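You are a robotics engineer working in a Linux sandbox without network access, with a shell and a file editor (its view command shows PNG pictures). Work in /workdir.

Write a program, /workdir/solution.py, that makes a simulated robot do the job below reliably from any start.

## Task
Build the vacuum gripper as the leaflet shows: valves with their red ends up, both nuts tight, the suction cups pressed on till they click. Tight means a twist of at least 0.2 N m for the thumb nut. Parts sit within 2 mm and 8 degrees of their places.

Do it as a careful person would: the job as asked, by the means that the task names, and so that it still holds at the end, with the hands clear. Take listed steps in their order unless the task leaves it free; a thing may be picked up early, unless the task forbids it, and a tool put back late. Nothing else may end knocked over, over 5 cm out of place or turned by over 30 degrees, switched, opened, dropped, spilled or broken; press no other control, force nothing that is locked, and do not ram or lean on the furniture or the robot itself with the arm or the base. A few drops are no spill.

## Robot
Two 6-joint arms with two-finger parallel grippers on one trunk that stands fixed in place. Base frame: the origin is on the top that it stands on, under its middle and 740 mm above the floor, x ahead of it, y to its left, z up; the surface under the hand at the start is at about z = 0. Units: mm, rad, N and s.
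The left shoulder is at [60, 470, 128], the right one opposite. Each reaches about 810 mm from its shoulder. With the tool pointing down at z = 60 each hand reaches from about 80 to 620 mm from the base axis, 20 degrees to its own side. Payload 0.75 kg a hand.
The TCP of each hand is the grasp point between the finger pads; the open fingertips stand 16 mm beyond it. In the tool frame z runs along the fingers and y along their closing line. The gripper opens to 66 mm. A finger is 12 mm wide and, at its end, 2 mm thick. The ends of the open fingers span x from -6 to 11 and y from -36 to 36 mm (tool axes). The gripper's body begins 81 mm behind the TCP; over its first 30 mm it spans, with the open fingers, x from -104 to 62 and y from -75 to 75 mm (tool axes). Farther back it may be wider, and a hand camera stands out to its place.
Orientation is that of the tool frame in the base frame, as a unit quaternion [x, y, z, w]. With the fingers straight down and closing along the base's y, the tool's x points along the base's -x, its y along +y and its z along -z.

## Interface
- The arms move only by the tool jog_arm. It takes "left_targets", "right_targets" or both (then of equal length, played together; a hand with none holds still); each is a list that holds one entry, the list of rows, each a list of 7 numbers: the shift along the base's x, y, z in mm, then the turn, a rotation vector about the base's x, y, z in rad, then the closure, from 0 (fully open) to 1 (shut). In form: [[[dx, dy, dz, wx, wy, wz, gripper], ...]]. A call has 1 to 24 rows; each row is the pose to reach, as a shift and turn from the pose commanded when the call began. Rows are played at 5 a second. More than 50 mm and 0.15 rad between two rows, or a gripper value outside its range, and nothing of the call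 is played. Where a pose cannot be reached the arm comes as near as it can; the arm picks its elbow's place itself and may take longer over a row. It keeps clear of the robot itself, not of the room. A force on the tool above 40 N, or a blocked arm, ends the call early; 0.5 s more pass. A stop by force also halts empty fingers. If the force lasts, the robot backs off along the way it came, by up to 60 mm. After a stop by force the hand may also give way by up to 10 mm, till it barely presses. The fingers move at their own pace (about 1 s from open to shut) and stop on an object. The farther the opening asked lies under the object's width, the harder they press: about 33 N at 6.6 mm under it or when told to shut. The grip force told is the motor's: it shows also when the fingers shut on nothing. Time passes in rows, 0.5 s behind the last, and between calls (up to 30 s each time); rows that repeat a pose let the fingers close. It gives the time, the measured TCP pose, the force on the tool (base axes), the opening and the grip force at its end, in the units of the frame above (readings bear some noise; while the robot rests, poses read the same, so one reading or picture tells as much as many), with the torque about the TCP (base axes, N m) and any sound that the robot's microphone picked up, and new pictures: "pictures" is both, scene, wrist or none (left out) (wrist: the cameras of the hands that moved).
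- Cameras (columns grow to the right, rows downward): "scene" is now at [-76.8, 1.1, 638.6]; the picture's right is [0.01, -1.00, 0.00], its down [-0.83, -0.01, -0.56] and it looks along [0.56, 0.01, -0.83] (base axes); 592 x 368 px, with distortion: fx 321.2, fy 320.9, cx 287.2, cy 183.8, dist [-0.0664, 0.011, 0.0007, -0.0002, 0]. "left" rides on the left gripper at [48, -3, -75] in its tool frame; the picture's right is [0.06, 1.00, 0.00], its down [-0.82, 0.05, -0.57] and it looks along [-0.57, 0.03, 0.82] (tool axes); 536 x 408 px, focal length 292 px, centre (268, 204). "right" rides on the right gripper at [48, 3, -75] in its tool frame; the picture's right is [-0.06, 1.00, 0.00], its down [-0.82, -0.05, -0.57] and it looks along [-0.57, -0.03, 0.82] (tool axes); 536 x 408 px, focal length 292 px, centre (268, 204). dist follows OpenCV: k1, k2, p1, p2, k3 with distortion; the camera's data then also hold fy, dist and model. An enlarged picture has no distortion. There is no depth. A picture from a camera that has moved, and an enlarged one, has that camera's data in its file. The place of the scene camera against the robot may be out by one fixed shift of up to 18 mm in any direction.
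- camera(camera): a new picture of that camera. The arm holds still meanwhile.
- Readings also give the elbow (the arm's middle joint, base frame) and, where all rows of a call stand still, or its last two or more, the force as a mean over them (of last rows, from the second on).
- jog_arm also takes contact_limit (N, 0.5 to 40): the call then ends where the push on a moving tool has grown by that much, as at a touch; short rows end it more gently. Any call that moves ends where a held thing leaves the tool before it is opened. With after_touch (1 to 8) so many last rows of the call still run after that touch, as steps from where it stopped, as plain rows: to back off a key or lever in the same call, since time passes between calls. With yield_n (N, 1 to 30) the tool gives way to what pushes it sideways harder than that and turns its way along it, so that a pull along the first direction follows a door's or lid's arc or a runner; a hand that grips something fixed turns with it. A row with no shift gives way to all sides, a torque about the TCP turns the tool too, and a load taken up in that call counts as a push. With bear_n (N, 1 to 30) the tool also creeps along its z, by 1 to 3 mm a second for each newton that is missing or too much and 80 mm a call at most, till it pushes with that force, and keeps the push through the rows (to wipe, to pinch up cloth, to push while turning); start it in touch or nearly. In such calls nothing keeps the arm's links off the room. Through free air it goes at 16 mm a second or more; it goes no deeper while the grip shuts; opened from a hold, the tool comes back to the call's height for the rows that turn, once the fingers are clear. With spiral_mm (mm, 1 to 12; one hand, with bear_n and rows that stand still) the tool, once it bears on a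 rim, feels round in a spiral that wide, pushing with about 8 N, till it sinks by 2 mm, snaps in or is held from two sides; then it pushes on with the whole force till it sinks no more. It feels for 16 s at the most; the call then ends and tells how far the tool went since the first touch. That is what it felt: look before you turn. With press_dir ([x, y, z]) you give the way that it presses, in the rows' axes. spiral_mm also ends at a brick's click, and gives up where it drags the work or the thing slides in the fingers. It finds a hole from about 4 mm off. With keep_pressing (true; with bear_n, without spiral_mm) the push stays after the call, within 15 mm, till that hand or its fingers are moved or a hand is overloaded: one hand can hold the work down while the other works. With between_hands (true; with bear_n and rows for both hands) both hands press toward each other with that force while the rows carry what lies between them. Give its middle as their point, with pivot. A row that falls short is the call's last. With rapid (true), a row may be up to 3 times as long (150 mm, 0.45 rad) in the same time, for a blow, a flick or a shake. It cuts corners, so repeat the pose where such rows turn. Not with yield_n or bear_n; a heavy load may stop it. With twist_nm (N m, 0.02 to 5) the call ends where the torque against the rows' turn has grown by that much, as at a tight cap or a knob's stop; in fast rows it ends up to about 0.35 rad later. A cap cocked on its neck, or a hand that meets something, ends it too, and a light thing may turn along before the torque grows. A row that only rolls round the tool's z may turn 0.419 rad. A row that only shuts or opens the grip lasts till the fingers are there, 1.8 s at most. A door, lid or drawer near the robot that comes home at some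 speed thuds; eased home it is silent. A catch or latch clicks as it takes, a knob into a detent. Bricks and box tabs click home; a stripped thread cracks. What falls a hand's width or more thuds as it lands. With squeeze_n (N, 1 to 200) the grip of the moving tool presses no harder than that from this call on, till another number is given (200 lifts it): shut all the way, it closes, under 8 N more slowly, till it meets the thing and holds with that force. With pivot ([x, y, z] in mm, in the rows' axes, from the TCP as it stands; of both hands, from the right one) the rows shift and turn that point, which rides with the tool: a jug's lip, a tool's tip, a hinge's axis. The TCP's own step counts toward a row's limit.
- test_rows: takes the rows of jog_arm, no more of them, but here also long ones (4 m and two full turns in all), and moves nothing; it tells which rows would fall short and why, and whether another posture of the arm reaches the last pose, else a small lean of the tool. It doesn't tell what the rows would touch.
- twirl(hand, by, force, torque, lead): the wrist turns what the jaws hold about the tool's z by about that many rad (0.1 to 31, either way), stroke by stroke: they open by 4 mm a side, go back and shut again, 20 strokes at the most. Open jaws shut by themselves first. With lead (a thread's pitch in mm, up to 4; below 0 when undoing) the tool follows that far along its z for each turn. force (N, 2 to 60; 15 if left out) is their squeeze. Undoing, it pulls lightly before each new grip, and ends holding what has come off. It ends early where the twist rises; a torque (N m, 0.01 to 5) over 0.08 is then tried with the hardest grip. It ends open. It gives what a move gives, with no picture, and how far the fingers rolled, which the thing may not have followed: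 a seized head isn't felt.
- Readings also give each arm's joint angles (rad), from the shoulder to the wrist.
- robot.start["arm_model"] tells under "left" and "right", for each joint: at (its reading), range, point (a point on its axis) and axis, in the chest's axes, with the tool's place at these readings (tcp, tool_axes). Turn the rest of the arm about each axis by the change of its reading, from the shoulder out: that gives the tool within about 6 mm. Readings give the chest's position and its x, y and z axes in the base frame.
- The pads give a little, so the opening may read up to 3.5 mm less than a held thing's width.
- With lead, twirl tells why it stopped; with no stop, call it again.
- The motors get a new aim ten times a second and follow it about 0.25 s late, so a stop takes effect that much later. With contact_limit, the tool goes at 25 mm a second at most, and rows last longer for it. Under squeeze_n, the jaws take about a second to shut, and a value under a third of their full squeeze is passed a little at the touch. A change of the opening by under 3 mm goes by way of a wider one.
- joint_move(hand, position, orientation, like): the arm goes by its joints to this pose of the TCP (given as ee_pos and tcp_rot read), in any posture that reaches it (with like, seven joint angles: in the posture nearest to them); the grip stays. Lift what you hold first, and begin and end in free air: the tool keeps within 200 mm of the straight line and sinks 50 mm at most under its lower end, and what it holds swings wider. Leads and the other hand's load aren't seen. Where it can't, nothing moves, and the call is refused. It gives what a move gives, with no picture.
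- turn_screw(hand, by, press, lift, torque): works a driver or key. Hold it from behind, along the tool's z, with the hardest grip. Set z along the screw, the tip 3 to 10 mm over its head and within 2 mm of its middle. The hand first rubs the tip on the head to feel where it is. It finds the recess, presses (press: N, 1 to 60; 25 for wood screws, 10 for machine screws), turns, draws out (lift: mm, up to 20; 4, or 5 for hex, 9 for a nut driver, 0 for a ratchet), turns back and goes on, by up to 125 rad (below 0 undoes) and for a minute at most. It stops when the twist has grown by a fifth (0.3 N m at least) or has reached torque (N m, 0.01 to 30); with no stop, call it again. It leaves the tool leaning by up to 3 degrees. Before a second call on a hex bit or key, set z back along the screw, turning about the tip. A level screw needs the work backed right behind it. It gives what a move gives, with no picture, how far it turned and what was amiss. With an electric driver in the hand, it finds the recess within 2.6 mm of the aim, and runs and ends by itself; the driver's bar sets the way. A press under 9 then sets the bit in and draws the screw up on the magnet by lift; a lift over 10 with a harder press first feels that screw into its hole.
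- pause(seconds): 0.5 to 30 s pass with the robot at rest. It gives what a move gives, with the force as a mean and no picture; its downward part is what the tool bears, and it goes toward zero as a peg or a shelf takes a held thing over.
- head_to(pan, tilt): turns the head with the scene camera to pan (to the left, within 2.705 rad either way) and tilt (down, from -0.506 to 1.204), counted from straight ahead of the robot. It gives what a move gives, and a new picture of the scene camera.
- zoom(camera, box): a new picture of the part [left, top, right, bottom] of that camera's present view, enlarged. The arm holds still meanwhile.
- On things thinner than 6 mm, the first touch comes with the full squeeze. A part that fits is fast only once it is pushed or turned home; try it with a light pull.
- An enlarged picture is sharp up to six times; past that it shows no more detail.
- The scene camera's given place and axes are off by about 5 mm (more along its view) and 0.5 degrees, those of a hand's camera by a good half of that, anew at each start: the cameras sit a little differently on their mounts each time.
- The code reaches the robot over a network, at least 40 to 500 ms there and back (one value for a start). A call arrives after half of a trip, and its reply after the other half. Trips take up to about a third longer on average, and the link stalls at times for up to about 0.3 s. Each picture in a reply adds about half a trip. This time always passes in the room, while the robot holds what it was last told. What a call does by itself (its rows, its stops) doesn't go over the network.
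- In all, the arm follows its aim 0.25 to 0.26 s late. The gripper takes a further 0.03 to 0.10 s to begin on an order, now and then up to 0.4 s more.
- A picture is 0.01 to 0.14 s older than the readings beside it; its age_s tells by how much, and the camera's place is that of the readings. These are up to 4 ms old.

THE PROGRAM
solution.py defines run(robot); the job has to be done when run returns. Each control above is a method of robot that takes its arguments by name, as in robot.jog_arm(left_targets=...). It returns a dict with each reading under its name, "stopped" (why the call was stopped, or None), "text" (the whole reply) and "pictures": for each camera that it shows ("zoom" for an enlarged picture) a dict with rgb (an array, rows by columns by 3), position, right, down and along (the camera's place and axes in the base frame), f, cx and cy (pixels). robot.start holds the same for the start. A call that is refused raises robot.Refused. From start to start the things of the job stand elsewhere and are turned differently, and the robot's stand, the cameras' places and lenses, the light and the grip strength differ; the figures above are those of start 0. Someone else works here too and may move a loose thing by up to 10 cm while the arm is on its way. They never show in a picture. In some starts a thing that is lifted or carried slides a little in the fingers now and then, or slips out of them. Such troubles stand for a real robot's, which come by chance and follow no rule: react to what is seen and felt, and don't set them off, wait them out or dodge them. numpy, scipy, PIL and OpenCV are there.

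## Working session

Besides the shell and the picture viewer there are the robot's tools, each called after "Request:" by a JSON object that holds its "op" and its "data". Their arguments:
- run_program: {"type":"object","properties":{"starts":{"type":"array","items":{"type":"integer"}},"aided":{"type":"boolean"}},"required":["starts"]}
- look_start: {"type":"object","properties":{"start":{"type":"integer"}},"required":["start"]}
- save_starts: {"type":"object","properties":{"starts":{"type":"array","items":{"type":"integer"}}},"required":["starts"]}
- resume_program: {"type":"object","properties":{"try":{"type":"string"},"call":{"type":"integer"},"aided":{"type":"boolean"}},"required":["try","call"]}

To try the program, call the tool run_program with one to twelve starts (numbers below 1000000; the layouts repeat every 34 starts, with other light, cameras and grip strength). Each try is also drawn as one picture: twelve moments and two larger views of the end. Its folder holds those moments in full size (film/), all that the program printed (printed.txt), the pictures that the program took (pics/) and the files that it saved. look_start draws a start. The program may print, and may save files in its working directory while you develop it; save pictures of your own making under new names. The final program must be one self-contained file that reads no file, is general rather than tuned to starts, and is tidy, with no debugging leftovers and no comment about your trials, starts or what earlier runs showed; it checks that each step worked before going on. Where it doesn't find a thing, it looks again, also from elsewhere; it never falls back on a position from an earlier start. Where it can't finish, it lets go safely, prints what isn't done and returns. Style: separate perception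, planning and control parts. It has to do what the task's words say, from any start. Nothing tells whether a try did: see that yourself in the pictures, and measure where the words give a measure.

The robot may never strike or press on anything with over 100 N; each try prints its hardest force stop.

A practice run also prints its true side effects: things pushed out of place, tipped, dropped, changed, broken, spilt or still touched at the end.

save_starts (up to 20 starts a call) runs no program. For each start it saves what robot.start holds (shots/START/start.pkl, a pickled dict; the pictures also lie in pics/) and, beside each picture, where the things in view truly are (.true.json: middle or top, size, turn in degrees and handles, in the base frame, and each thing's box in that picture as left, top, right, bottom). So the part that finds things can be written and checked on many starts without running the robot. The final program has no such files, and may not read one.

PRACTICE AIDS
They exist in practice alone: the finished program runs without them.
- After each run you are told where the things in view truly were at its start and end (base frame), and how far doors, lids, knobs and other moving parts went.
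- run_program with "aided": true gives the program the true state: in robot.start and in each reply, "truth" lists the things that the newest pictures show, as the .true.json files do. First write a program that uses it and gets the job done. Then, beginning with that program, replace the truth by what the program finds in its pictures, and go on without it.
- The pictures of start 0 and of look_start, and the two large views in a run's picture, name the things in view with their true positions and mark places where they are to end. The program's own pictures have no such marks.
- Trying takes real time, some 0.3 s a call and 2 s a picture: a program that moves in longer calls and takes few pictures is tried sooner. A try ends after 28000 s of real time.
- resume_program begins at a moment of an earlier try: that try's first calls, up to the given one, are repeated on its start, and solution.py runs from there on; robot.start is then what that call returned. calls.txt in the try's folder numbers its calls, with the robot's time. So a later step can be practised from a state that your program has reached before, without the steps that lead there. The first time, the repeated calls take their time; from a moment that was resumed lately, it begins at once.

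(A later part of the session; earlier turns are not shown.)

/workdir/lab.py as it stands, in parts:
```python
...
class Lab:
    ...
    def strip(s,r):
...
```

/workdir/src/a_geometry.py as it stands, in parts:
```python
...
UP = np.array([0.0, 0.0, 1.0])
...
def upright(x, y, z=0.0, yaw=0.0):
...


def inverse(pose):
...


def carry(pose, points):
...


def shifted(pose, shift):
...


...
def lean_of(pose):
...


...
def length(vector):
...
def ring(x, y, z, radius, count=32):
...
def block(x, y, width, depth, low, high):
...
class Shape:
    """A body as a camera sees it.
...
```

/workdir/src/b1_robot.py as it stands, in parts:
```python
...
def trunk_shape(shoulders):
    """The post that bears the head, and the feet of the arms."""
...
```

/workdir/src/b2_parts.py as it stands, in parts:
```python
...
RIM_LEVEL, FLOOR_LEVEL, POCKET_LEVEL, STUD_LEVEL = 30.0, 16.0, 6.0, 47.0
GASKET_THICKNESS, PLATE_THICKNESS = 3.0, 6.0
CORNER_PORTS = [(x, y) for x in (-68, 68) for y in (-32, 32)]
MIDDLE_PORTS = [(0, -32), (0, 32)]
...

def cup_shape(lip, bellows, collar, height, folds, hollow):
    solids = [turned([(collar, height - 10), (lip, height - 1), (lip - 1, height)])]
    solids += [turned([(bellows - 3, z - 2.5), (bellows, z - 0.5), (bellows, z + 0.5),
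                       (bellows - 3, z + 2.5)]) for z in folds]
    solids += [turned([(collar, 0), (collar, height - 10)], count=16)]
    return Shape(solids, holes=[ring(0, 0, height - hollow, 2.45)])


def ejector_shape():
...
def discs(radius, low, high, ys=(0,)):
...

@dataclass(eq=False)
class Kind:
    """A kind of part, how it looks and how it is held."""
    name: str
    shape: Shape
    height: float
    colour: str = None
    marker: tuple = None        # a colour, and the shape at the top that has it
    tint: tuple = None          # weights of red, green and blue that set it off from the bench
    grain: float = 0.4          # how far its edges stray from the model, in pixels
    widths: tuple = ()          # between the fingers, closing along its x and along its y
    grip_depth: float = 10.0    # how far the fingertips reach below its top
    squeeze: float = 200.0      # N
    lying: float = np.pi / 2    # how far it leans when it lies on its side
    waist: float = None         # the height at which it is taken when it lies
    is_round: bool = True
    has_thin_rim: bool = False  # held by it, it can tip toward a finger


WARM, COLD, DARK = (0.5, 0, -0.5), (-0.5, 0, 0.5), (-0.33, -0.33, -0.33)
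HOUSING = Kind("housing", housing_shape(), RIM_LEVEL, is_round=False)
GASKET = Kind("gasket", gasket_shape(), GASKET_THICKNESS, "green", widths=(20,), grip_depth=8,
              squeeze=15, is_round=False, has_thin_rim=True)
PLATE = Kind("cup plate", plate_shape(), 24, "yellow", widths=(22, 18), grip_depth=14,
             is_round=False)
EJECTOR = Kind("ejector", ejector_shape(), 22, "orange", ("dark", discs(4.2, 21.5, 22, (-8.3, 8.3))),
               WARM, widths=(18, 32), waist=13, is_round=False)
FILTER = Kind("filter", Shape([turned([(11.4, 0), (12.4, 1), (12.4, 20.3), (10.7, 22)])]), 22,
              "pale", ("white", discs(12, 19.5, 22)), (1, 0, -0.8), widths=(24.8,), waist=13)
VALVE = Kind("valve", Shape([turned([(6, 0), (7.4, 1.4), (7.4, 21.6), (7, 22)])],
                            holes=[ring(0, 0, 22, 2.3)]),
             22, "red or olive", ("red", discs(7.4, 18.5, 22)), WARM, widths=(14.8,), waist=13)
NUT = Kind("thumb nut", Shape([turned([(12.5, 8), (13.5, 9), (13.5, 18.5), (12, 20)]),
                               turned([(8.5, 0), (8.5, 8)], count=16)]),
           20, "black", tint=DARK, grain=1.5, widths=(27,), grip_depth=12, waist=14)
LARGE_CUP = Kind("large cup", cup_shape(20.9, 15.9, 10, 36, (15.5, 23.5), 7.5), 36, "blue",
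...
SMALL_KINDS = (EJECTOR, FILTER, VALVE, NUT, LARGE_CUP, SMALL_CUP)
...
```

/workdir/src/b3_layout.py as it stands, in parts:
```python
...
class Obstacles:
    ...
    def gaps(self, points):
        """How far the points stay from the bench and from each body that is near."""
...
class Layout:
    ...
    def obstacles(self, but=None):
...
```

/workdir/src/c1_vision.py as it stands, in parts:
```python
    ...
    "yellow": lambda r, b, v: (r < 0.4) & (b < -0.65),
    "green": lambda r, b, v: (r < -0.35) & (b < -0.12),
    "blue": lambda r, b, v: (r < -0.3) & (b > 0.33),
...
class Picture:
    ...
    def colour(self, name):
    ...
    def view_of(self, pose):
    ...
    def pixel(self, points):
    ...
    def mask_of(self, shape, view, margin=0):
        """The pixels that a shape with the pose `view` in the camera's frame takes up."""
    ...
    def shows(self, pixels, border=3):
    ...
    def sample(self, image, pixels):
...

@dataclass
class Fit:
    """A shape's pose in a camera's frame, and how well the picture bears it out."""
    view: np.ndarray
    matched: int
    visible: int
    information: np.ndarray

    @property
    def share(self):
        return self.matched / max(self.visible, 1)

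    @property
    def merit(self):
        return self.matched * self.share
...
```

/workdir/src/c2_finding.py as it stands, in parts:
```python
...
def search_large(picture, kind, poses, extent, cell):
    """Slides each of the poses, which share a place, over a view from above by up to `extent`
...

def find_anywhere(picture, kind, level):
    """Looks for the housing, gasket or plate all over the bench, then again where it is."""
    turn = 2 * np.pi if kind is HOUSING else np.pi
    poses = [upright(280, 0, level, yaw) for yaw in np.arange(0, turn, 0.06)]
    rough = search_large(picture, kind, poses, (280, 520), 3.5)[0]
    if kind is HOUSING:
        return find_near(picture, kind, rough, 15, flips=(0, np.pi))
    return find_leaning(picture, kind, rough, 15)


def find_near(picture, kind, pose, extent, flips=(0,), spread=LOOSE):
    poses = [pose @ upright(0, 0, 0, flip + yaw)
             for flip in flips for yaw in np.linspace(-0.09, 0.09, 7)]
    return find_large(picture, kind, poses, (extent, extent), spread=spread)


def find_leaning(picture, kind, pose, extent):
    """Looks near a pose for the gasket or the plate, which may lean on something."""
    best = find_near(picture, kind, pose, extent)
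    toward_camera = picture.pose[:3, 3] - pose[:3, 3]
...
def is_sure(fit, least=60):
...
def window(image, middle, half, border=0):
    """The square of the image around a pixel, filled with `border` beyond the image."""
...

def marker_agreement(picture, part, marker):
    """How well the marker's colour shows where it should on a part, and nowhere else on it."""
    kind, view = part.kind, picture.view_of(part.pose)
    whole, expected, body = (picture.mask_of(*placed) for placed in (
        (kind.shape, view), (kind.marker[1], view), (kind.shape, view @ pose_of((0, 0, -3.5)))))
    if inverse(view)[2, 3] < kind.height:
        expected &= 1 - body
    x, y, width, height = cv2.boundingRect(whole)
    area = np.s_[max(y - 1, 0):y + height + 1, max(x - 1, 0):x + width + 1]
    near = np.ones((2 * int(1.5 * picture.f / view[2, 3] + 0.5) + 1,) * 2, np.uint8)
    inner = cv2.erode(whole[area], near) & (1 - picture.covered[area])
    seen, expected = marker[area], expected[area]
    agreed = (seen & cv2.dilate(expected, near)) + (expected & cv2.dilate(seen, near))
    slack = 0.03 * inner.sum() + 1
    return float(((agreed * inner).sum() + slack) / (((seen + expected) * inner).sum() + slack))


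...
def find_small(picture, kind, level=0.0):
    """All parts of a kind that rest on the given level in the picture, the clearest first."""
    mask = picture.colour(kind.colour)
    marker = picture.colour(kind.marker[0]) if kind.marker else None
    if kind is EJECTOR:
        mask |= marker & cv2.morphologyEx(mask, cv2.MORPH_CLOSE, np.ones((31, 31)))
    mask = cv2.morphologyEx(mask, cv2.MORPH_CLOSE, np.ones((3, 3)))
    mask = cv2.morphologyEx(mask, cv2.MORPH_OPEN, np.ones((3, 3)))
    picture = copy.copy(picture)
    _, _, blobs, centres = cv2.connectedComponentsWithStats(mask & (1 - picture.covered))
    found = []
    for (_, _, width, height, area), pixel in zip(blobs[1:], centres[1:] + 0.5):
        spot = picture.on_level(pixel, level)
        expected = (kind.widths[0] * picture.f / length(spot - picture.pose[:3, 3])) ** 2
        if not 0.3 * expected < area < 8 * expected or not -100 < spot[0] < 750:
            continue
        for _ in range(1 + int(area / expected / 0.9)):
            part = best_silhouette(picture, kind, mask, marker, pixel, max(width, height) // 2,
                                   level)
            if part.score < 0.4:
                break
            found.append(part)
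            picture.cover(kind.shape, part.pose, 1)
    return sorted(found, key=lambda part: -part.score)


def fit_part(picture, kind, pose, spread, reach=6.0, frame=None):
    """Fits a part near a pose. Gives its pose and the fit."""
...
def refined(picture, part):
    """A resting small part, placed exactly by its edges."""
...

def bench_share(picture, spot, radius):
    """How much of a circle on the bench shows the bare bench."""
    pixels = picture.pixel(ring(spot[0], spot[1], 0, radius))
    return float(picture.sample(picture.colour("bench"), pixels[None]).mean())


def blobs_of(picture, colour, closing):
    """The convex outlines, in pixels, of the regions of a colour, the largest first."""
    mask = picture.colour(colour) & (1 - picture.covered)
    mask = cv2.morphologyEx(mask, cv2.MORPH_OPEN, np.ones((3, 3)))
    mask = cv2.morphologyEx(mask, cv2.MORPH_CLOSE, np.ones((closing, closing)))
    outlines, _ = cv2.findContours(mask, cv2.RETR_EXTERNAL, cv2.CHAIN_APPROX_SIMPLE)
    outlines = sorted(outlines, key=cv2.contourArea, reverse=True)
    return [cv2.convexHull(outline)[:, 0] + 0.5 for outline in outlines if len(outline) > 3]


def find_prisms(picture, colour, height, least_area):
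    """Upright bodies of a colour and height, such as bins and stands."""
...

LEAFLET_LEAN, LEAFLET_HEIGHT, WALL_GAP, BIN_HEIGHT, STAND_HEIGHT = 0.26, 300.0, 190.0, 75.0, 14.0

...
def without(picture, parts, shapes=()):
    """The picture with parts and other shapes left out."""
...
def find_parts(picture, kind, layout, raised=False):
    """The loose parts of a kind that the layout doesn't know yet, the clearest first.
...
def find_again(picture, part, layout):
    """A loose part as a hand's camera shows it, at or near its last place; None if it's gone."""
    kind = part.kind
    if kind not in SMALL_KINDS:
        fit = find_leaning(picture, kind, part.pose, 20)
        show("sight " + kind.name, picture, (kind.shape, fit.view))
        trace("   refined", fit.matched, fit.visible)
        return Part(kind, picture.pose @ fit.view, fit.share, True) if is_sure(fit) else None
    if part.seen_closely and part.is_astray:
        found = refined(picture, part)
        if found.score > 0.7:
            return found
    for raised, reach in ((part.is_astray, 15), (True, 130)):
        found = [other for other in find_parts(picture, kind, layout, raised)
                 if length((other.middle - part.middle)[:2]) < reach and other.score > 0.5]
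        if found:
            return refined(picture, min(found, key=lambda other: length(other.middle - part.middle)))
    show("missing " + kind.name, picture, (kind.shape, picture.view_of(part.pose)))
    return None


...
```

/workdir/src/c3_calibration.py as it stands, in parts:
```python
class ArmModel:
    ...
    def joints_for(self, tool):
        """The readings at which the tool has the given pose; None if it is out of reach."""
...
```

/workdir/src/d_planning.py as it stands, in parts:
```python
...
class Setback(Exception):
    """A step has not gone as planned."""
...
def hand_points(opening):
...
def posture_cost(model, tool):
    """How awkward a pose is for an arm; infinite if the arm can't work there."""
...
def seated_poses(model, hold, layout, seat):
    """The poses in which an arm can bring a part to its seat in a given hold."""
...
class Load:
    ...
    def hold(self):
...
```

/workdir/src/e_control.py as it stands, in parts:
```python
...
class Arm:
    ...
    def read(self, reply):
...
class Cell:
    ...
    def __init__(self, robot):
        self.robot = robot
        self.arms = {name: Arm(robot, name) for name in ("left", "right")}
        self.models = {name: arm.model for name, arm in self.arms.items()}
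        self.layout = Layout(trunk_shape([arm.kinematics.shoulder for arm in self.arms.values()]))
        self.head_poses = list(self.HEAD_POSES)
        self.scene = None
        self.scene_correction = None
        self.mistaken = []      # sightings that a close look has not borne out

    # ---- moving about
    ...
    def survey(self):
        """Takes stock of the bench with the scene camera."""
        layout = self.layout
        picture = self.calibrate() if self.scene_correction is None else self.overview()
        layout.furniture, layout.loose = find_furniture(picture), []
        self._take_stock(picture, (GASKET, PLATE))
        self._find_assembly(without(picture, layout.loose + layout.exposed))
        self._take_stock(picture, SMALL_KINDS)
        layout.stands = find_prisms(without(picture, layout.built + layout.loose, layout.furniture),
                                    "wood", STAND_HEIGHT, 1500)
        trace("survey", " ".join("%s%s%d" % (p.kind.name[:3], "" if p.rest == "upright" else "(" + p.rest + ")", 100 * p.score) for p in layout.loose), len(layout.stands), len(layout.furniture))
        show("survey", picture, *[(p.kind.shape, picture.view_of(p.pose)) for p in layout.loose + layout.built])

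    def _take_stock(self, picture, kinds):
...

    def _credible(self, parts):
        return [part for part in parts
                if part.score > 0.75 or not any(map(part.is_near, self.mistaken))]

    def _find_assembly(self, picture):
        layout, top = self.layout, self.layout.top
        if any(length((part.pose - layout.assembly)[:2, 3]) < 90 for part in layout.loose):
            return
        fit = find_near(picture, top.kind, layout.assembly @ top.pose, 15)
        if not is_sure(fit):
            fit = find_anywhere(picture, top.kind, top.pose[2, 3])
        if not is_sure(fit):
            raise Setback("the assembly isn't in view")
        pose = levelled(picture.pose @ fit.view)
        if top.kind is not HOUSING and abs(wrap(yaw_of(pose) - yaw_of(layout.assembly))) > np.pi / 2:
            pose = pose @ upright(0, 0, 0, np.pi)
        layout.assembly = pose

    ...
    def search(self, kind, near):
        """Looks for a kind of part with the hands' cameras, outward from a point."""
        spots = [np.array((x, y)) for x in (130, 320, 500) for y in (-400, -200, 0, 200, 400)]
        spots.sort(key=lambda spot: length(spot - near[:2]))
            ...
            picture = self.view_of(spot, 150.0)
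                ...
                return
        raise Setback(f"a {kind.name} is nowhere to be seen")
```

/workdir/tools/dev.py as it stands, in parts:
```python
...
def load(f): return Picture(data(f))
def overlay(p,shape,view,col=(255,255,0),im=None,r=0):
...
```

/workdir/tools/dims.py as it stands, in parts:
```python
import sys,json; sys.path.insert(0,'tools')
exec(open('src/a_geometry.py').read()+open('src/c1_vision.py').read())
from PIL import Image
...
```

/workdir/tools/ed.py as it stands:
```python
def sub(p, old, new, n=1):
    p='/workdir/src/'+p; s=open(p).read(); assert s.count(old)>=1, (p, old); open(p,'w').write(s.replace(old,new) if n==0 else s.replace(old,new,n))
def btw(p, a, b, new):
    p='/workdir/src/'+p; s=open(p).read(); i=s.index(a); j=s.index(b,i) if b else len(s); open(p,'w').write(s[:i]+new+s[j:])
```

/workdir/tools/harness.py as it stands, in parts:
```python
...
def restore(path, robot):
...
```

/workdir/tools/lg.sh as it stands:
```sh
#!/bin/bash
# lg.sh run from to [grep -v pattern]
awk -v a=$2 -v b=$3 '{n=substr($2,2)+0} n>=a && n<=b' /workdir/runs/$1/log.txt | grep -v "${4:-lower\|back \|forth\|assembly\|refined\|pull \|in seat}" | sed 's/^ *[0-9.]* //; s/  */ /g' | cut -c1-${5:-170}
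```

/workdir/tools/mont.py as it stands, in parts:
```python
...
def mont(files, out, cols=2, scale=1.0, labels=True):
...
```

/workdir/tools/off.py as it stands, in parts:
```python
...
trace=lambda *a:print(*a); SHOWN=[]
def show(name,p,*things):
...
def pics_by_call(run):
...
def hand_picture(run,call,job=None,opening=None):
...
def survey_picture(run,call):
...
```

```bash
cd /workdir && cat > /tmp/e.py <<'E'
exec(open('/workdir/tools/ed.py').read())
# markers
sub('b2_parts.py','''@dataclass(eq=False)
class Kind:''','''@dataclass
class Marker:
    """An end of a part that has a colour of its own, and the body that hides it from behind."""
    colour: str
    shape: Shape
    body: Shape

    def is_behind(self, eye):
        marker, body = (abs(eye[2] - shape.corners[:, 2].mean()) for shape in (self.shape, self.body))
        return body < marker


@dataclass(eq=False)
class Kind:''')
sub('b2_parts.py','    marker: tuple = None        # a colour, and the shape at the top that has it\n','    marker: Marker = None\n')
sub('b2_parts.py','''EJECTOR = Kind("ejector", ejector_shape(), 22, "orange", ("dark", discs(4.2, 21.5, 22, (-8.3, 8.3))),
               WARM,''','''EJECTOR = Kind("ejector", ejector_shape(), 22, "orange",
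               Marker("dark", discs(4.2, 21.5, 22, (-8.3, 8.3)), ejector_shape()),
               WARM,''')
sub('b2_parts.py','''              "pale", ("white", discs(12, 19.5, 22)), (1, 0, -0.8), widths=(24.8,), waist=13)''','''              "pale", Marker("white", discs(12, 19.5, 22), discs(12.4, 0, 18.5)), (1, 0, -0.8),
              widths=(24.8,), waist=13)''')
sub('b2_parts.py','''             22, "red or olive", ("red", discs(7.4, 18.5, 22)), WARM, widths=(14.8,), waist=13)''','''             22, "red or olive", Marker("red", discs(7.4, 18.5, 22), discs(7.4, 0, 18.5)), WARM,
             widths=(14.8,), waist=13)''')
sub('b2_parts.py','''           20, "black", tint=DARK, grain=1.5, widths=(27,), grip_depth=12, waist=14)''','''           20, "black", Marker("brass", discs(8.5, 0, 8), discs(13.5, 8, 20)), DARK, grain=1.5,
           widths=(27,), grip_depth=12, waist=14)''')
sub('b2_parts.py','''def cup_shape(''','''def stand_shape():
    """The board with two rails on which the gasket and the plate are laid out."""
    bulk = [block(0, 0, 200, 100, 0, 3)] + [block(x, 0, 10, 100, 3, STAND_HEIGHT) for x in (-88, 88)]
    return Shape(loops=[corners[4:] for corners in bulk], bulk=bulk, spacing=3.0)


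def cup_shape(''')
sub('b2_parts.py','GASKET_THICKNESS, PLATE_THICKNESS = 3.0, 6.0\n','GASKET_THICKNESS, PLATE_THICKNESS, STAND_HEIGHT = 3.0, 6.0, 14.0\n')
sub('b2_parts.py','GASKET = Kind(','STAND = Kind("stand", stand_shape(), STAND_HEIGHT, "wood", is_round=False)\nGASKET = Kind(')
sub('c1_vision.py','''    "green": lambda''','''    "brass": lambda r, b, v: (r < 0.4) & (b < -0.5),
    "green": lambda''')
btw('c2_finding.py','def marker_agreement','    x, y, width, height = cv2.boundingRect(whole)','''def marker_agreement(picture, part, marker):
    """How well the marker's colour shows where it should on a part, and nowhere else on it."""
    kind, view = part.kind, picture.view_of(part.pose)
    whole, expected, body = (picture.mask_of(shape, view)
                             for shape in (kind.shape, kind.marker.shape, kind.marker.body))
    if kind.marker.is_behind(inverse(view)[:3, 3]):
        expected &= 1 - body
    if kind is NUT and part.rest == "upright":      # its collar is in the shade
        whole = body
''')
btw('c2_finding.py','    marker = picture.colour(kind.marker[0])','    mask = cv2.morphologyEx(mask, cv2.MORPH_CLOSE, np.ones((3, 3)))','''    marker = picture.colour(kind.marker.colour) if kind.marker else None
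    if kind is EJECTOR:
        mask |= marker & cv2.morphologyEx(mask, cv2.MORPH_CLOSE, np.ones((31, 31)))
    elif kind is NUT:
        mask |= cv2.dilate(marker, np.ones((3, 3))) & cv2.dilate(mask, np.ones((31, 31)))
''')
sub('c2_finding.py','not -100 < spot[0] < 750','not -60 < spot[0] < 750')
btw('c2_finding.py','def bench_share','def blobs_of','''def bench_share(picture, spot, radius):
    """How much of a circle on the bench shows the bare bench or a stand."""
    pixels = picture.pixel(ring(spot[0], spot[1], 0, radius))
    ground = picture.colour("bench") | picture.colour(STAND.colour)
    return float(picture.sample(ground, pixels[None]).mean())


''')
sub('c2_finding.py','LEAFLET_LEAN, LEAFLET_HEIGHT, WALL_GAP, BIN_HEIGHT, STAND_HEIGHT = 0.26, 300.0, 190.0, 75.0, 14.0','''def find_stands(picture):
    """The stands; of one that is partly hidden, the piece that shows."""
    stands = []
    for prism in find_prisms(picture, STAND.colour, STAND_HEIGHT, 1500):
        middle, sides, angle = cv2.minAreaRect(prism.corners[:, :2].astype(np.float32))
        pose = upright(*middle, 0, np.radians(angle + 90 * np.argmax(sides)))
        pose, fit = fit_part(picture, STAND, pose, (8, 8, 1, 0.003, 0.003, 0.05), 10)
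        trace("   stand", np.array(sides), pose[:3, 3], fit.matched, fit.visible)
        if is_sure(fit, 150):
            prism = Shape(bulk=[carry(pose, solid.corners) for solid in STAND.shape.solids])
        stands.append(prism)
    return stands


LEAFLET_LEAN, LEAFLET_HEIGHT, WALL_GAP, BIN_HEIGHT = 0.26, 300.0, 190.0, 75.0''')
sub('e_control.py','''        layout.stands = find_prisms(without(picture, layout.built + layout.loose, layout.furniture),
                                    "wood", STAND_HEIGHT, 1500)
''','')
sub('e_control.py','''        self._take_stock(picture, SMALL_KINDS)
''','''        layout.stands = find_stands(without(picture, layout.built + layout.loose, layout.furniture))
        self._take_stock(picture, SMALL_KINDS)
''')
btw('e_control.py','    def _credible','    def _find_assembly','''    def _credible(self, parts):
        """The sightings, which count less for each time that a close look hasn't borne them out."""
        for part in parts:
            part.score -= 0.2 * sum(map(part.is_near, self.mistaken))
        return sorted((part for part in parts if part.score > 0.4), key=lambda part: -part.score)

''')
sub('e_control.py','''        raise Setback(f"a {kind.name} is nowhere to be seen")''','''        self.mistaken = []
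        raise Setback(f"a {kind.name} is nowhere to be seen")''')
sub('c2_finding.py','''    show("missing " + kind.name, picture, (kind.shape, picture.view_of(part.pose)))
    return None''','''    show("missing " + kind.name, picture, (kind.shape, picture.view_of(part.pose)))
    found = refined(picture, part)
    return found if found.score > 0.85 else None''')
E
python /tmp/e.py && cat > /tmp/t.py <<'E'
exec(open('/workdir/tools/off.py').read())
ims=[]
def crop(p,parts,r=60):
    im=p.rgb.copy()
    for q in parts: overlay(p,q.kind.shape,p.view_of(q.pose),im=im)
    for q in parts[:2]:
        u=p.pixel(q.middle); ims.append(window(im,u,r))
for run,call in (('023_start4',327),('023_start6',397),('023_start6',335),('023_start4',33),('023_start2',33)):
    job,p=survey_picture(run,call); L=job.layout; L.loose=[q for q in L.loose if q.kind in(GASKET,PLATE)]
    L.stands=find_stands(without(p,L.built+L.loose,L.furniture))
    f=find_parts(p,NUT,L); print(run,call,[(q.rest,round(q.score,2),q.middle.round()) for q in f]); crop(p,f,30)
for run,call in (('023_start6',401),('023_start4',290),('023_start4',314),('023_start4',288),('023_start6',311)):
    job,arm,p=hand_picture(run,call,opening=66); L=job.layout; L.loose=[q for q in L.loose if q.kind is not NUT]
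    L.trunk=trunk_shape([a.kinematics.shoulder for a in job.cell.arms.values()])
    f=find_parts(p,NUT,L); print(run,call,[(q.rest,round(q.score,2),q.middle.round()) for q in f]); f=[refined(p,q) for q in f]; crop(p,f)
cv2.imwrite('v/a.png',np.vstack([np.hstack([cv2.resize(i,(240,240)) for i in (ims+[ims[0]*0]*5)[k:k+5]]) for k in range(0,len(ims),5)])[...,::-1])
E
python /tmp/t.py
```

```text
   stand [192.    99.39] [170.95 243.56   0.13] 302 336
   stand [ 94.33 190.48] [ 304.22 -301.6    -0.29] 298 337
023_start4 327 [('upright', 0.81, array([ 501., -211.,   10.])), ('upside down', 0.75, array([233., 166.,  10.]))]
   stand [192.34  96.6 ] [286.73 238.63   0.23] 299 336
   stand [ 94.58 189.07] [ 320.18 -349.13    0.09] 247 304
   stand [ 74.2 145. ] [258.27 654.29   0.22] 101 145
023_start6 397 [('lying', 0.82, array([259., 115.,  14.])), ('upside down', 0.71, array([ 176., -310.,   10.]))]
   stand [191.08  96.67] [286.74 238.63   0.21] 300 336
   stand [ 94.58 189.07] [ 320.18 -349.16    0.08] 245 304
   stand [145.27  74.22] [258.24 654.26   0.24] 103 147
023_start6 335 [('upright', 0.89, array([116.,  24.,  10.])), ('lying', 0.81, array([259., 115.,  14.])), ('upside down', 0.71, array([ 176., -310.,   10.]))]
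023_start4 33 [('upright', 0.81, array([ 501., -211.,   10.])), ('upright', 0.77, array([487., -59.,  10.]))]
   stand [100.39  94.18] [ 237.31 -401.11   -0.17] 84 195
023_start2 33 [('upright', 0.75, array([453.,  80.,  10.])), ('upright', 0.71, array([ 390., -326.,   10.])), ('upside down', 0.69, array([ 344., -326.,   10.]))]
023_start6 401 [('lying', 0.83, array([260., 114.,  14.]))]
   refined [1.73 0.41 1.66] 99 118
023_start4 290 [('lying', 0.82, array([159., 126.,  14.]))]
   refined [0.37 0.73 1.83] 92 122
023_start4 314 [('lying', 0.77, array([218., 177.,  14.]))]
   refined [0.13 1.37 0.82] 92 121
023_start4 288 [('lying', 0.83, array([159., 127.,  14.]))]
   refined [-0.26  0.05  1.15] 70 96
023_start6 311 [('upright', 0.97, array([383., 160.,  10.]))]
   refined [ 0.15 -0.15  0.22] 103 103
```

View /workdir/v/a.png

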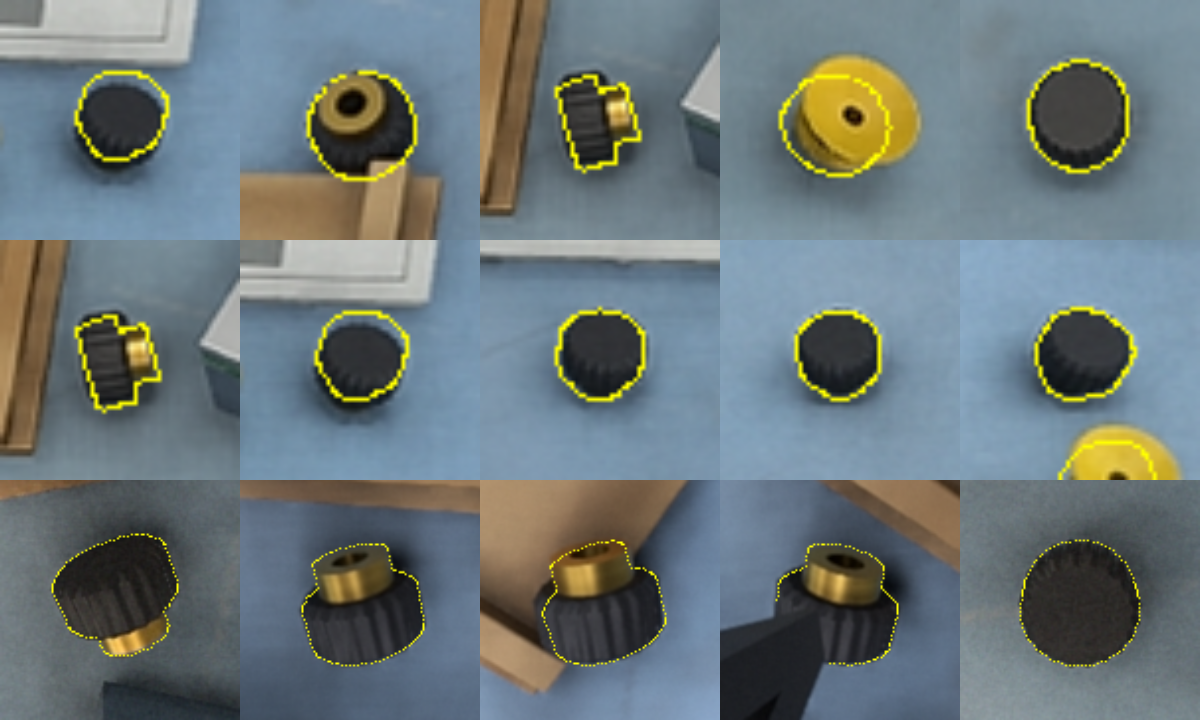

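```bash
cd /workdir && cat > /tmp/t.py <<'E'
exec(open('/workdir/tools/off.py').read())
def st(p,c,r,name):
    u=p.pixel(np.array(c,float)); m=window(p.colour('brass'),u,r)>0
    print(name,m.sum(),*[np.percentile(window(s,u,r)[m],[5,25,50,75,95]) for s in p.shades])
job,p=survey_picture('023_start4',327); st(p,(233,166,18),9,'nut')
job,p=survey_picture('023_start6',397); st(p,(259,115,14),16,'nut'); st(p,(176,-310,20),20,'cup')
job,p=survey_picture('023_start2',33); st(p,(344,-326,20),20,'cup')
for run,call,c in (('023_start6',401,(260,114,14)),('023_start4',290,(159,126,14)),('023_start4',288,(159,126,14))):
    job,arm,p=hand_picture(run,call,opening=66); st(p,c,35,'nut')
E
python /tmp/t.py
```

```text
nut 191 [0.16 0.18 0.18 0.22 0.29] [-0.82 -0.7  -0.65 -0.61 -0.53] [-1.62 -0.83 -0.28 -0.14 -0.09]
nut 47 [0.08 0.12 0.13 0.16 0.17] [-0.78 -0.67 -0.61 -0.54 -0.51] [-0.78 -0.55 -0.15  0.1   0.24]
cup 686 [0.08 0.15 0.16 0.17 0.18] [-1.64 -1.42 -1.25 -1.07 -0.66] [-0.43  0.05  0.13  0.21  0.24]
cup 562 [0.1  0.15 0.16 0.18 0.19] [-1.66 -1.41 -1.21 -1.03 -0.63] [-0.53  0.04  0.17  0.22  0.26]
nut 235 [0.12 0.15 0.17 0.18 0.21] [-0.83 -0.76 -0.66 -0.59 -0.53] [-0.65 -0.48 -0.11  0.12  0.25]
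nut 579 [0.12 0.16 0.18 0.2  0.23] [-0.84 -0.77 -0.7  -0.62 -0.53] [-1.45 -0.77 -0.57 -0.18  0.03]
nut 691 [0.11 0.16 0.19 0.2  0.25] [-0.85 -0.75 -0.69 -0.62 -0.53] [-1.86 -0.85 -0.55 -0.11  0.16]
```

```bash
cd /workdir && cat > /tmp/e.py <<'E'
exec(open('/workdir/tools/ed.py').read())
sub('c1_vision.py','(r < 0.4) & (b < -0.5),\n    "green"','(r < 0.35) & (b < -0.5) & (b > -0.95),\n    "green"')
btw('c2_finding.py','def find_anywhere','def find_near','''def find_anywhere(picture, kind, level):
    """Looks for the housing, gasket or plate all over the bench, then again where it may be."""
    if kind is not GASKET:
        picture = copy.copy(picture)
        picture.covered = picture.covered | cv2.morphologyEx(
            picture.colour(GASKET.colour), cv2.MORPH_OPEN, np.ones((9, 9)))
    turn = 2 * np.pi if kind is HOUSING else np.pi
    poses = [upright(280, 0, level, yaw) for yaw in np.arange(0, turn, 0.06)]
    tried, fits = [], []
    for rough in search_large(picture, kind, poses, (280, 520), 3.5):
        if len(tried) < 3 and not any(map(is_sure, fits)) and all(
                length((rough - other)[:2, 3]) > 40 for other in tried):
            tried.append(rough)
            fits.append(find_near(picture, kind, rough, 15, flips=(0, np.pi)) if kind is HOUSING
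                        else find_leaning(picture, kind, rough, 15))
    return max(fits, key=lambda fit: (is_sure(fit), fit.merit))


''')
E
python /tmp/e.py; tools/lg.sh 023_start7 30 300 "lower\|back \|forth\|assembly\|refined\|pull \|in seat\|held\|gripped\|seen \|seated\|DELIVER\|valve" | head -20; grep -c survey runs/023_*/log.txt
```

```text
#33 scene [-0.03 -0.01 0.07 0.06 -0.2 0.02] 784 795
#33 survey gas98 cup79 eje72 fil96 val89 val89 val89 val87 val87 val87 thu94 thu92 lar92 lar92 lar89 lar87 sma78 sma74 1 4
#33 FETCH ejector left tilt 16 18 upright [425. 350. 11.] seat [38. 0.]
#52 FETCH filter left tilt 0 24.8 upright [578. 304. 11.] seat [-38. 0.]
#189 SETBACK no hand can take the gasket where it is []
#194 survey gas98 cup79 thu93 thu89 lar92 lar92 lar89 lar86 sma77 sma74 1 4
#194 SETBACK no hand can take the gasket where it is []
#198 survey gas97 cup79 thu93 thu92 lar93 lar91 lar89 lar86 sma78 sma74 1 4
#198 SETBACK no hand can take the gasket where it is []
#202 survey gas98 cup78 thu93 thu93 lar93 lar92 lar89 lar86 sma78 sma74 1 4
#202 SETBACK no hand can take the gasket where it is []
#206 survey gas98 cup78 thu93 thu92 lar92 lar92 lar90 lar86 sma78 sma73 1 4
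#206 SETBACK no hand can take the gasket where it is []
#210 survey gas98 cup98 thu94 thu92 lar92 lar92 lar89 lar87 sma78 sma73 1 4
#210 FETCH gasket left tilt 0 20 upright [285. 247. 14.] seat [0. 0.]
#225 layer [-0.03 0.6 -0.47 -0.28 -0.39 0.08] 196 238
#231 layer [-0.07 0.06 -0.5 0.04 0.23 -0.08] 213 240
#241 FETCH cup plate right tilt 0 18 upright [ 313. -417. 24.] seat [0. 0.]
#258 layer [ 0.33 -0.24 -0.14 0.04 0.38 -0.04] 257 257
#260 layer [-0.09 -0.13 -0.05 0.03 0.13 -0.03] 253 253
runs/023_start0/log.txt:2
runs/023_start1/log.txt:2
runs/023_start2/log.txt:8
runs/023_start3/log.txt:2
runs/023_start4/log.txt:11
runs/023_start6/log.txt:15
runs/023_start7/log.txt:6
runs/023_start8/log.txt:2
```

```bash
cd /workdir && cat > /tmp/t.py <<'E'
exec(open('/workdir/tools/off.py').read())
trace=lambda *a:0
for run,call in [('023_start7',33),('023_start7',194),('023_start8',258),('023_start1',217)]+[('023_start%d'%k,33) for k in (0,2,3,6)]:
    job,p=survey_picture(run,call); out=[]
    for kind in (GASKET,PLATE):
        t=time.process_time(); f=find_anywhere(p,kind,14); P=p.pose@f.view
        out+= [kind.name,P[:3,3].round(),round(57*lean_of(P)),f.matched,f.visible,round(time.process_time()-t,1)]
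    print(run,call,*out)
    if call==194:
        im=overlay(p,PLATE.shape,f.view); im[p.covered>0]//=2; cv2.imwrite('v/a.png',im[...,::-1])
E
python /tmp/t.py
```

```text
023_start7 33 gasket [285. 247.  12.] 0 471 480 0.3 cup plate [ 312. -416.   12.] 6 426 434 0.4
023_start7 194 gasket [285. 247.  12.] 0 473 480 0.3 cup plate [ 312. -415.   12.] 6 426 434 0.4
023_start8 258 gasket [217. -38.  30.] 0 466 480 0.2 cup plate [ 301. -292.   11.] 6 408 429 0.4
023_start1 217 gasket [289. 257.  13.] 0 465 480 0.3 cup plate [ 341. -345.   15.] 0 399 426 0.4
023_start0 33 gasket [270. 312.  13.] 0 476 480 0.2 cup plate [ 188. -285.   11.] 6 407 416 0.4
023_start2 33 gasket [211. 263.  14.] 0 475 480 0.2 cup plate [ 144. -283.   10.] 5 405 417 0.4
023_start3 33 gasket [211. 345.  14.] 0 466 480 0.2 cup plate [ 174. -253.   13.] 1 413 418 0.4
023_start6 33 gasket [286. 239.  15.] 0 469 480 0.2 cup plate [ 319. -350.   14.] 0 426 429 0.4
```

View /workdir/v/a.png

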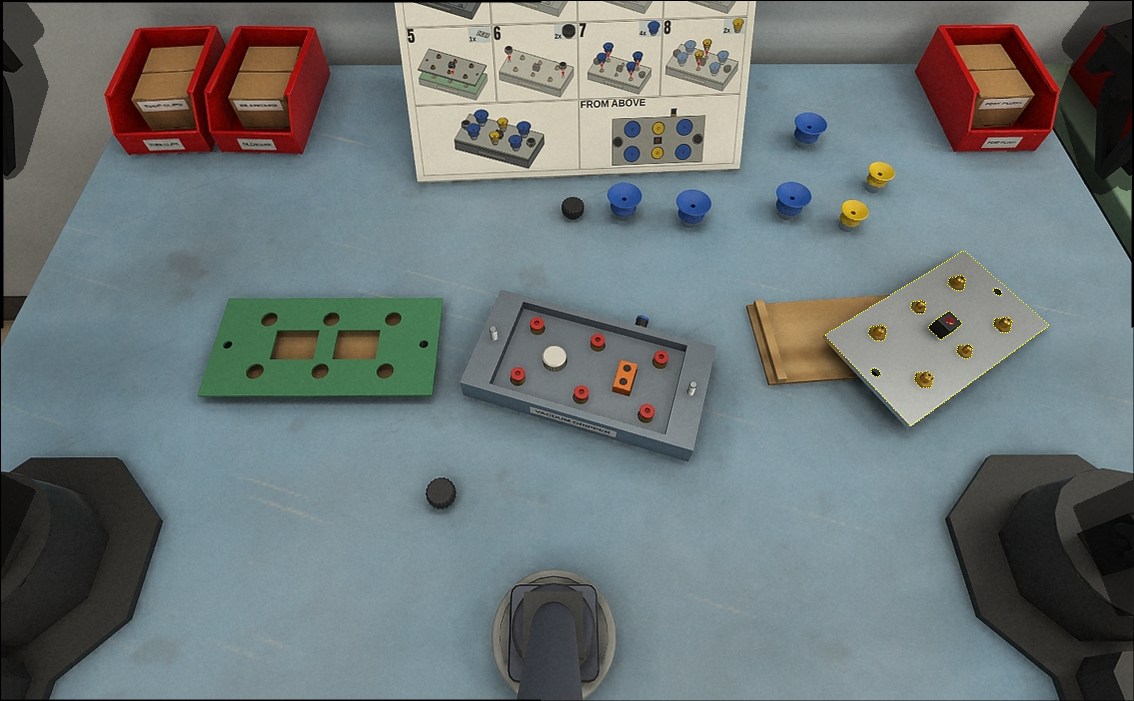

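```bash
cd /workdir && cat > /tmp/t.py <<'E'
exec(open('/workdir/tools/off.py').read())
for k in (7,0,2,3):
    t=json.load(open(glob.glob(f'shots/{k}/**/*scene*.true.json',recursive=True)[0]))
    print(k,[(x['centre'],x['yaw'],x.get('tilt')) for x in (t if isinstance(t,list) else t['things']) if 'plate' in x['name']])
E
python /tmp/t.py; head -40 runs/023_start7/calls.txt | awk '{printf "%s ", $0; if (NR%4==0) print ""}' | cut -c1-200; ls runs/023_start7/film; python tools/mont.py v/a.png 3 0.75 runs/023_start7/pics/000_scene.png runs/023_start7/pics/001_scene.png runs/023_start0/pics/000_scene.png runs/023_start0/pics/001_scene.png runs/023_start2/pics/000_scene.png runs/023_start2/pics/001_scene.png
```

```text
7 [([299.0, -417.0, 26.0], 123.0, 6)]
0 [([187.0, -286.0, 24.0], 83.0, 7)]
2 [([140.0, -280.0, 22.0], 5.0, 5)]
3 [([179.0, -252.0, 26.0], -114.0, 0)]
1 1.2 s head_to 2 4.7 s jog_arm 3 8.5 s jog_arm 4 8.7 s zoom 
5 9.1 s zoom 6 9.4 s zoom 7 9.8 s zoom 8 14.8 s jog_arm 
9 15.0 s camera 10 19.9 s jog_arm 11 20.1 s camera 12 25.0 s jog_arm 
13 25.2 s camera 14 30.1 s jog_arm 15 30.3 s camera 16 33.8 s jog_arm 
17 34.0 s camera 18 38.5 s jog_arm 19 42.5 s jog_arm 20 42.7 s camera 
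21 47.5 s jog_arm 22 47.8 s camera 23 52.7 s jog_arm 24 53.0 s camera 
25 57.7 s jog_arm 26 57.9 s camera 27 61.4 s jog_arm 28 61.6 s camera 
29 69.7 s jog_arm 30 70.0 s zoom 31 70.3 s zoom 32 70.7 s zoom 
33 71.0 s zoom 34 80.5 s jog_arm 35 80.7 s camera 36 82.5 s jog_arm 
37 83.5 s jog_arm 38 84.8 s jog_arm 39 86.0 s jog_arm 40 90.4 s jog_arm 
00_0s.png
01_30s.png
02_58s.png
03_109s.png
04_158s.png
05_226s.png
06_284s.png
07_401s.png
08_551s.png
09_726s.png
10_810s.png
11_902s.png
```

View /workdir/v/a.png

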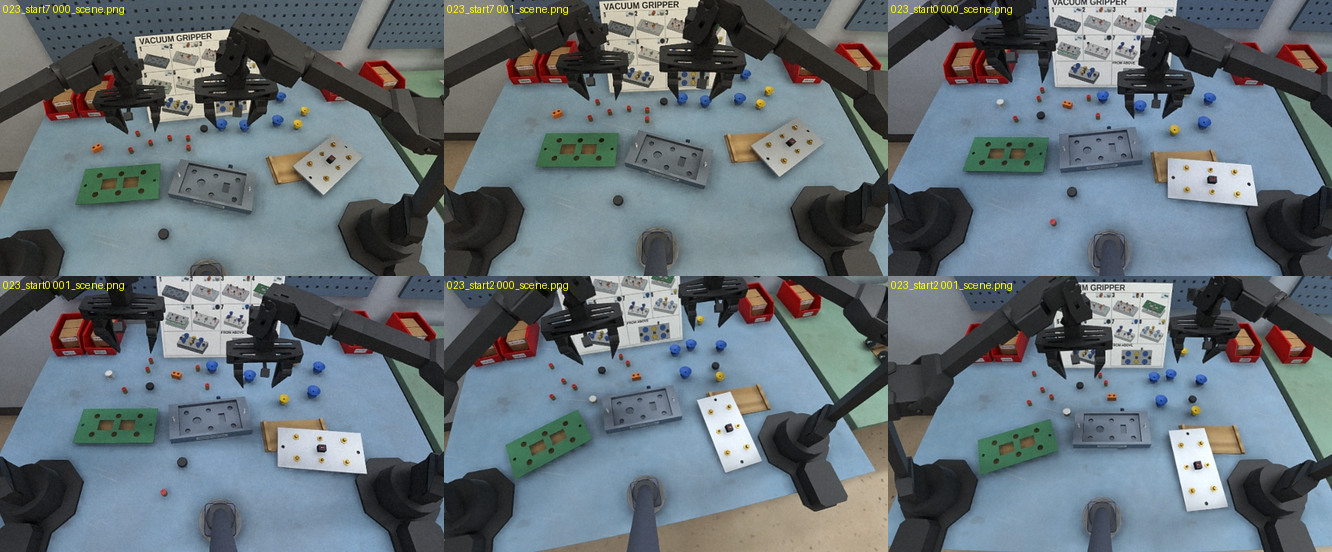

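```bash
cd /workdir && ls runs/023_start1/state_2* runs/023_start6/state_39* && cat > /tmp/t.py <<'E'
exec(open('/workdir/tools/off.py').read())
job=restore('runs/023_start1/state_210.pkl',None); arm=job.cell.arms['left']; L=job.layout; load=arm.load
m=arm.model
for pose in seated_poses(m,load.hold,L,load.seat):
    tool=pose@load.hold.tool
    for up in (0,15,30):
        j=m.joints_for(shifted(tool,up*UP)); print(up,None if j is None else (j,np.cos((j[2]-m.kinematics.bend)/2)),posture_cost(m,shifted(tool,up*UP)))
    print(L.obstacles().gaps(carry(tool,hand_points(26))).min(), abs(pose[2]@load.hold.tool[:,1]))
print(load.may_seat, load.tries, m.kinematics.limits.T)
E
python /tmp/t.py
```

```text
runs/023_start1/state_201.pkl
runs/023_start1/state_210.pkl
runs/023_start1/state_211.pkl
runs/023_start1/state_217.pkl
runs/023_start1/state_224.pkl
runs/023_start1/state_239.pkl
runs/023_start1/state_248.pkl
runs/023_start1/state_268.pkl
runs/023_start1/state_278.pkl
runs/023_start1/state_287.pkl
runs/023_start1/state_294.pkl
runs/023_start6/state_39.pkl
runs/023_start6/state_392.pkl
runs/023_start6/state_397.pkl
runs/023_start6/state_399.pkl
0 (array([-1.2 ,  0.77,  1.02,  0.1 ,  1.3 , -1.26]), np.float64(0.9160032361125572)) 0.23907577029746452
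15 (array([-1.2 ,  0.75,  0.99,  0.1 ,  1.34, -1.26]), np.float64(0.921247065743041)) 0.275013306593916
30 (array([-1.2 ,  0.74,  0.96,  0.1 ,  1.38, -1.25]), np.float64(0.9271280148370117)) 0.45003791296144136
7.31428571428571 0.0
0 (array([-1.11,  0.87,  0.82, -0.16,  1.5 ,  2.01]), np.float64(0.9509685586244604)) 1.309616944279762
15 (array([-1.11,  0.86,  0.79, -0.16,  1.54,  2.01]), np.float64(0.9560333755659165)) 1.460657242566281
30 (array([-1.11,  0.86,  0.75, -0.16,  1.59,  2.  ]), np.float64(0.9617170759298341)) 1.6303266118020798
7.3142857142857025 0.0
True 0 [[-3.05 -1.82  0.03 -3.05 -1.83 -3.05]
 [ 3.05  1.22  3.11  3.05  2.2   3.05]]
```

```bash
cd /workdir && cat > /tmp/t.py <<'E'
exec(open('/workdir/tools/off.py').read())
job=restore('runs/023_start1/state_210.pkl',None); arm=job.cell.arms['left']; print(arm.opening,arm.load.opening)
job=restore('runs/023_start4/state_204.pkl',None); arm=job.cell.arms['left']; print(arm.opening,arm.load.opening)
P=pics_by_call('023_start1'); print(P[210], P[204]); P4=pics_by_call('023_start4'); print(P4[204])
mont('v/a.png',2,1.0,[P[204],P[210]]) if 0 else 0
E
python /tmp/t.py; cat tools/mont.py | head -20; sed -n '200,212p' runs/023_start1/calls.txt | tr '\n' ';'; echo;  sed -n '198,206p' runs/023_start4/calls.txt | tr '\n' ';'
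```

```text
17.2 19.6
20.3 19.6
runs/023_start1/pics/244_zoom.png runs/023_start1/pics/238_left.png
runs/023_start4/pics/235_zoom.png
import sys, numpy as np
from PIL import Image, ImageDraw
def mont(files, out, cols=2, scale=1.0, labels=True):
    ims=[Image.open(f).convert('RGB') if isinstance(f,str) else Image.fromarray(f) for f in files]
    if scale!=1: ims=[i.resize((int(i.width*scale),int(i.height*scale)),Image.LANCZOS) for i in ims]
    w=max(i.width for i in ims); h=max(i.height for i in ims)
    rows=(len(ims)+cols-1)//cols
    M=Image.new('RGB',(w*cols,h*rows))
    d=ImageDraw.Draw(M)
    for k,i in enumerate(ims):
        M.paste(i,((k%cols)*w,(k//cols)*h))
        if labels and isinstance(files[k],str):
            p=files[k].split('/')
            d.text(((k%cols)*w+3,(k//cols)*h+3),(p[-3] if len(p)>2 else '')+' '+p[-1],fill=(255,255,0))
    M.save(out)
if __name__=='__main__':
    mont(sys.argv[4:], sys.argv[1], int(sys.argv[2]), float(sys.argv[3]))
200 316.0 s jog_arm;201 316.2 s camera;202 320.2 s jog_arm;203 324.1 s jog_arm;204 324.2 s camera;205 325.4 s jog_arm;206 326.4 s jog_arm;207 327.6 s jog_arm;208 329.3 s jog_arm;209 330.7 s jog_arm;210 330.9 s zoom;211 331.9 s jog_arm;212 332.9 s jog_arm;
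198 279.7 s jog_arm;199 279.8 s camera;200 281.0 s jog_arm;201 282.2 s jog_arm;202 284.0 s jog_arm;203 285.4 s jog_arm;204 285.5 s zoom;205 286.6 s jog_arm;206 287.6 s jog_arm;
```

```bash
cd /workdir && python - <<'E'
import re,glob,numpy as np
for f in sorted(glob.glob('runs/02[23]_start*/log.txt')):
    out=[]
    for l in open(f):
        m=re.search(r'#(\d+) +held (.*?) \[(.*?)\] \[(.*?)\] (\d+) (\d+)',l)
        if m:
            s=np.array(m[3].split(),float); t=np.array(m[4].split(),float)
            if abs(s).max()>2.2 or abs(t).max()>7: out.append(f"#{m[1]} {m[2][:5]} {s.round(1).tolist()} {t.round().tolist()}")
        elif 'held ' in l and 'left the tool' not in l: out.append(l.split('#')[1].strip()[:25]+' NONE')
    print(f.split('/')[1],'; '.join(out))
E
```

```text
022_start1 #50 large [0.8, -0.1, -5.2] [0.0, 0.0, 0.0]; #68 large [0.9, -0.1, -5.8] [1.0, -1.0, 0.0]; #100 large [-1.1, 0.3, -2.4] [-4.0, -0.0, 0.0]; #110 large [0.6, -0.2, -8.0] [3.0, -0.0, 0.0]
022_start3 
022_start5 #206 gaske [-1.0, -0.1, -2.4] [-0.0, -0.0, -0.0]
023_start0 #118 valve [-1.9, 0.0, 0.6] [-0.0, 8.0, 0.0]; #174 valve [0.2, 0.2, -0.2] [-0.0, -9.0, -0.0]; #248 cup p [2.2, -0.2, 1.5] [0.0, -10.0, 0.0]
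023_start1 #137 valve [0.7, -0.0, -4.4] [0.0, -2.0, -0.0]; #155 valve [1.6, -0.1, -3.3] [0.0, -2.0, -0.0]
023_start2 #131 valve [-0.5, -0.0, -2.8] [0.0, -2.0, -0.0]; #173 valve [0.2, -0.1, -4.4] [0.0, -2.0, 0.0]; #197 valve [0.5, 0.0, -2.6] [0.0, -9.0, 0.0]; #214 valve [1.8, -0.2, -2.5] [0.0, -2.0, 0.0]; #233 valve [1.8, -0.1, -3.2] [0.0, -2.0, 0.0]
023_start3 #86 valve [-0.7, 0.0, 2.3] [-0.0, 7.0, -0.0]; #103 valve [-2.3, -0.1, 0.1] [0.0, 7.0, -0.0]; #170 valve [1.2, 0.0, -3.1] [0.0, -3.0, -0.0]; #211 valve [1.4, -0.1, -2.5] [0.0, -3.0, -0.0]; #232 gaske [0.6, 0.1, -0.1] [6.0, -13.0, 1.0]; #476 large [-1.0, -0.1, -2.5] [0.0, -0.0, -0.0]
023_start4 #120 valve [0.2, 0.0, -4.0] [0.0, -1.0, 0.0]; #139 valve [1.8, 0.0, -4.1] [0.0, -2.0, -0.0]; #156 valve [0.8, 0.1, -3.0] [0.0, 0.0, 0.0]; #299 thumb [-3.6, -0.0, 4.0] [-0.0, -14.0, -0.0]; #302 thumb [-1.5, 0.1, -0.5] [-0.0, 11.0, -0.0]; #304 thumb [-0.8, 0.1, -1.2] [0.0, 10.0, -0.0]
023_start6 #140 valve [1.9, -0.0, -3.0] [0.0, -2.0, 0.0]; #159 valve [2.5, 0.0, -2.7] [-0.0, -2.0, 0.0]
023_start7 #80 valve [-2.0, -0.0, 0.7] [0.0, 8.0, -0.0]; #145 valve [2.6, 0.1, -2.3] [-0.0, -3.0, -0.0]; #160 valve [1.7, 0.1, -3.3] [0.0, -2.0, -0.0]
023_start8 #143 valve [1.4, -0.0, -2.9] [-0.0, -2.0, -0.0]; #297 thumb [4.3, 0.0, 6.8] [-0.0, 1.0, 0.0]
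```

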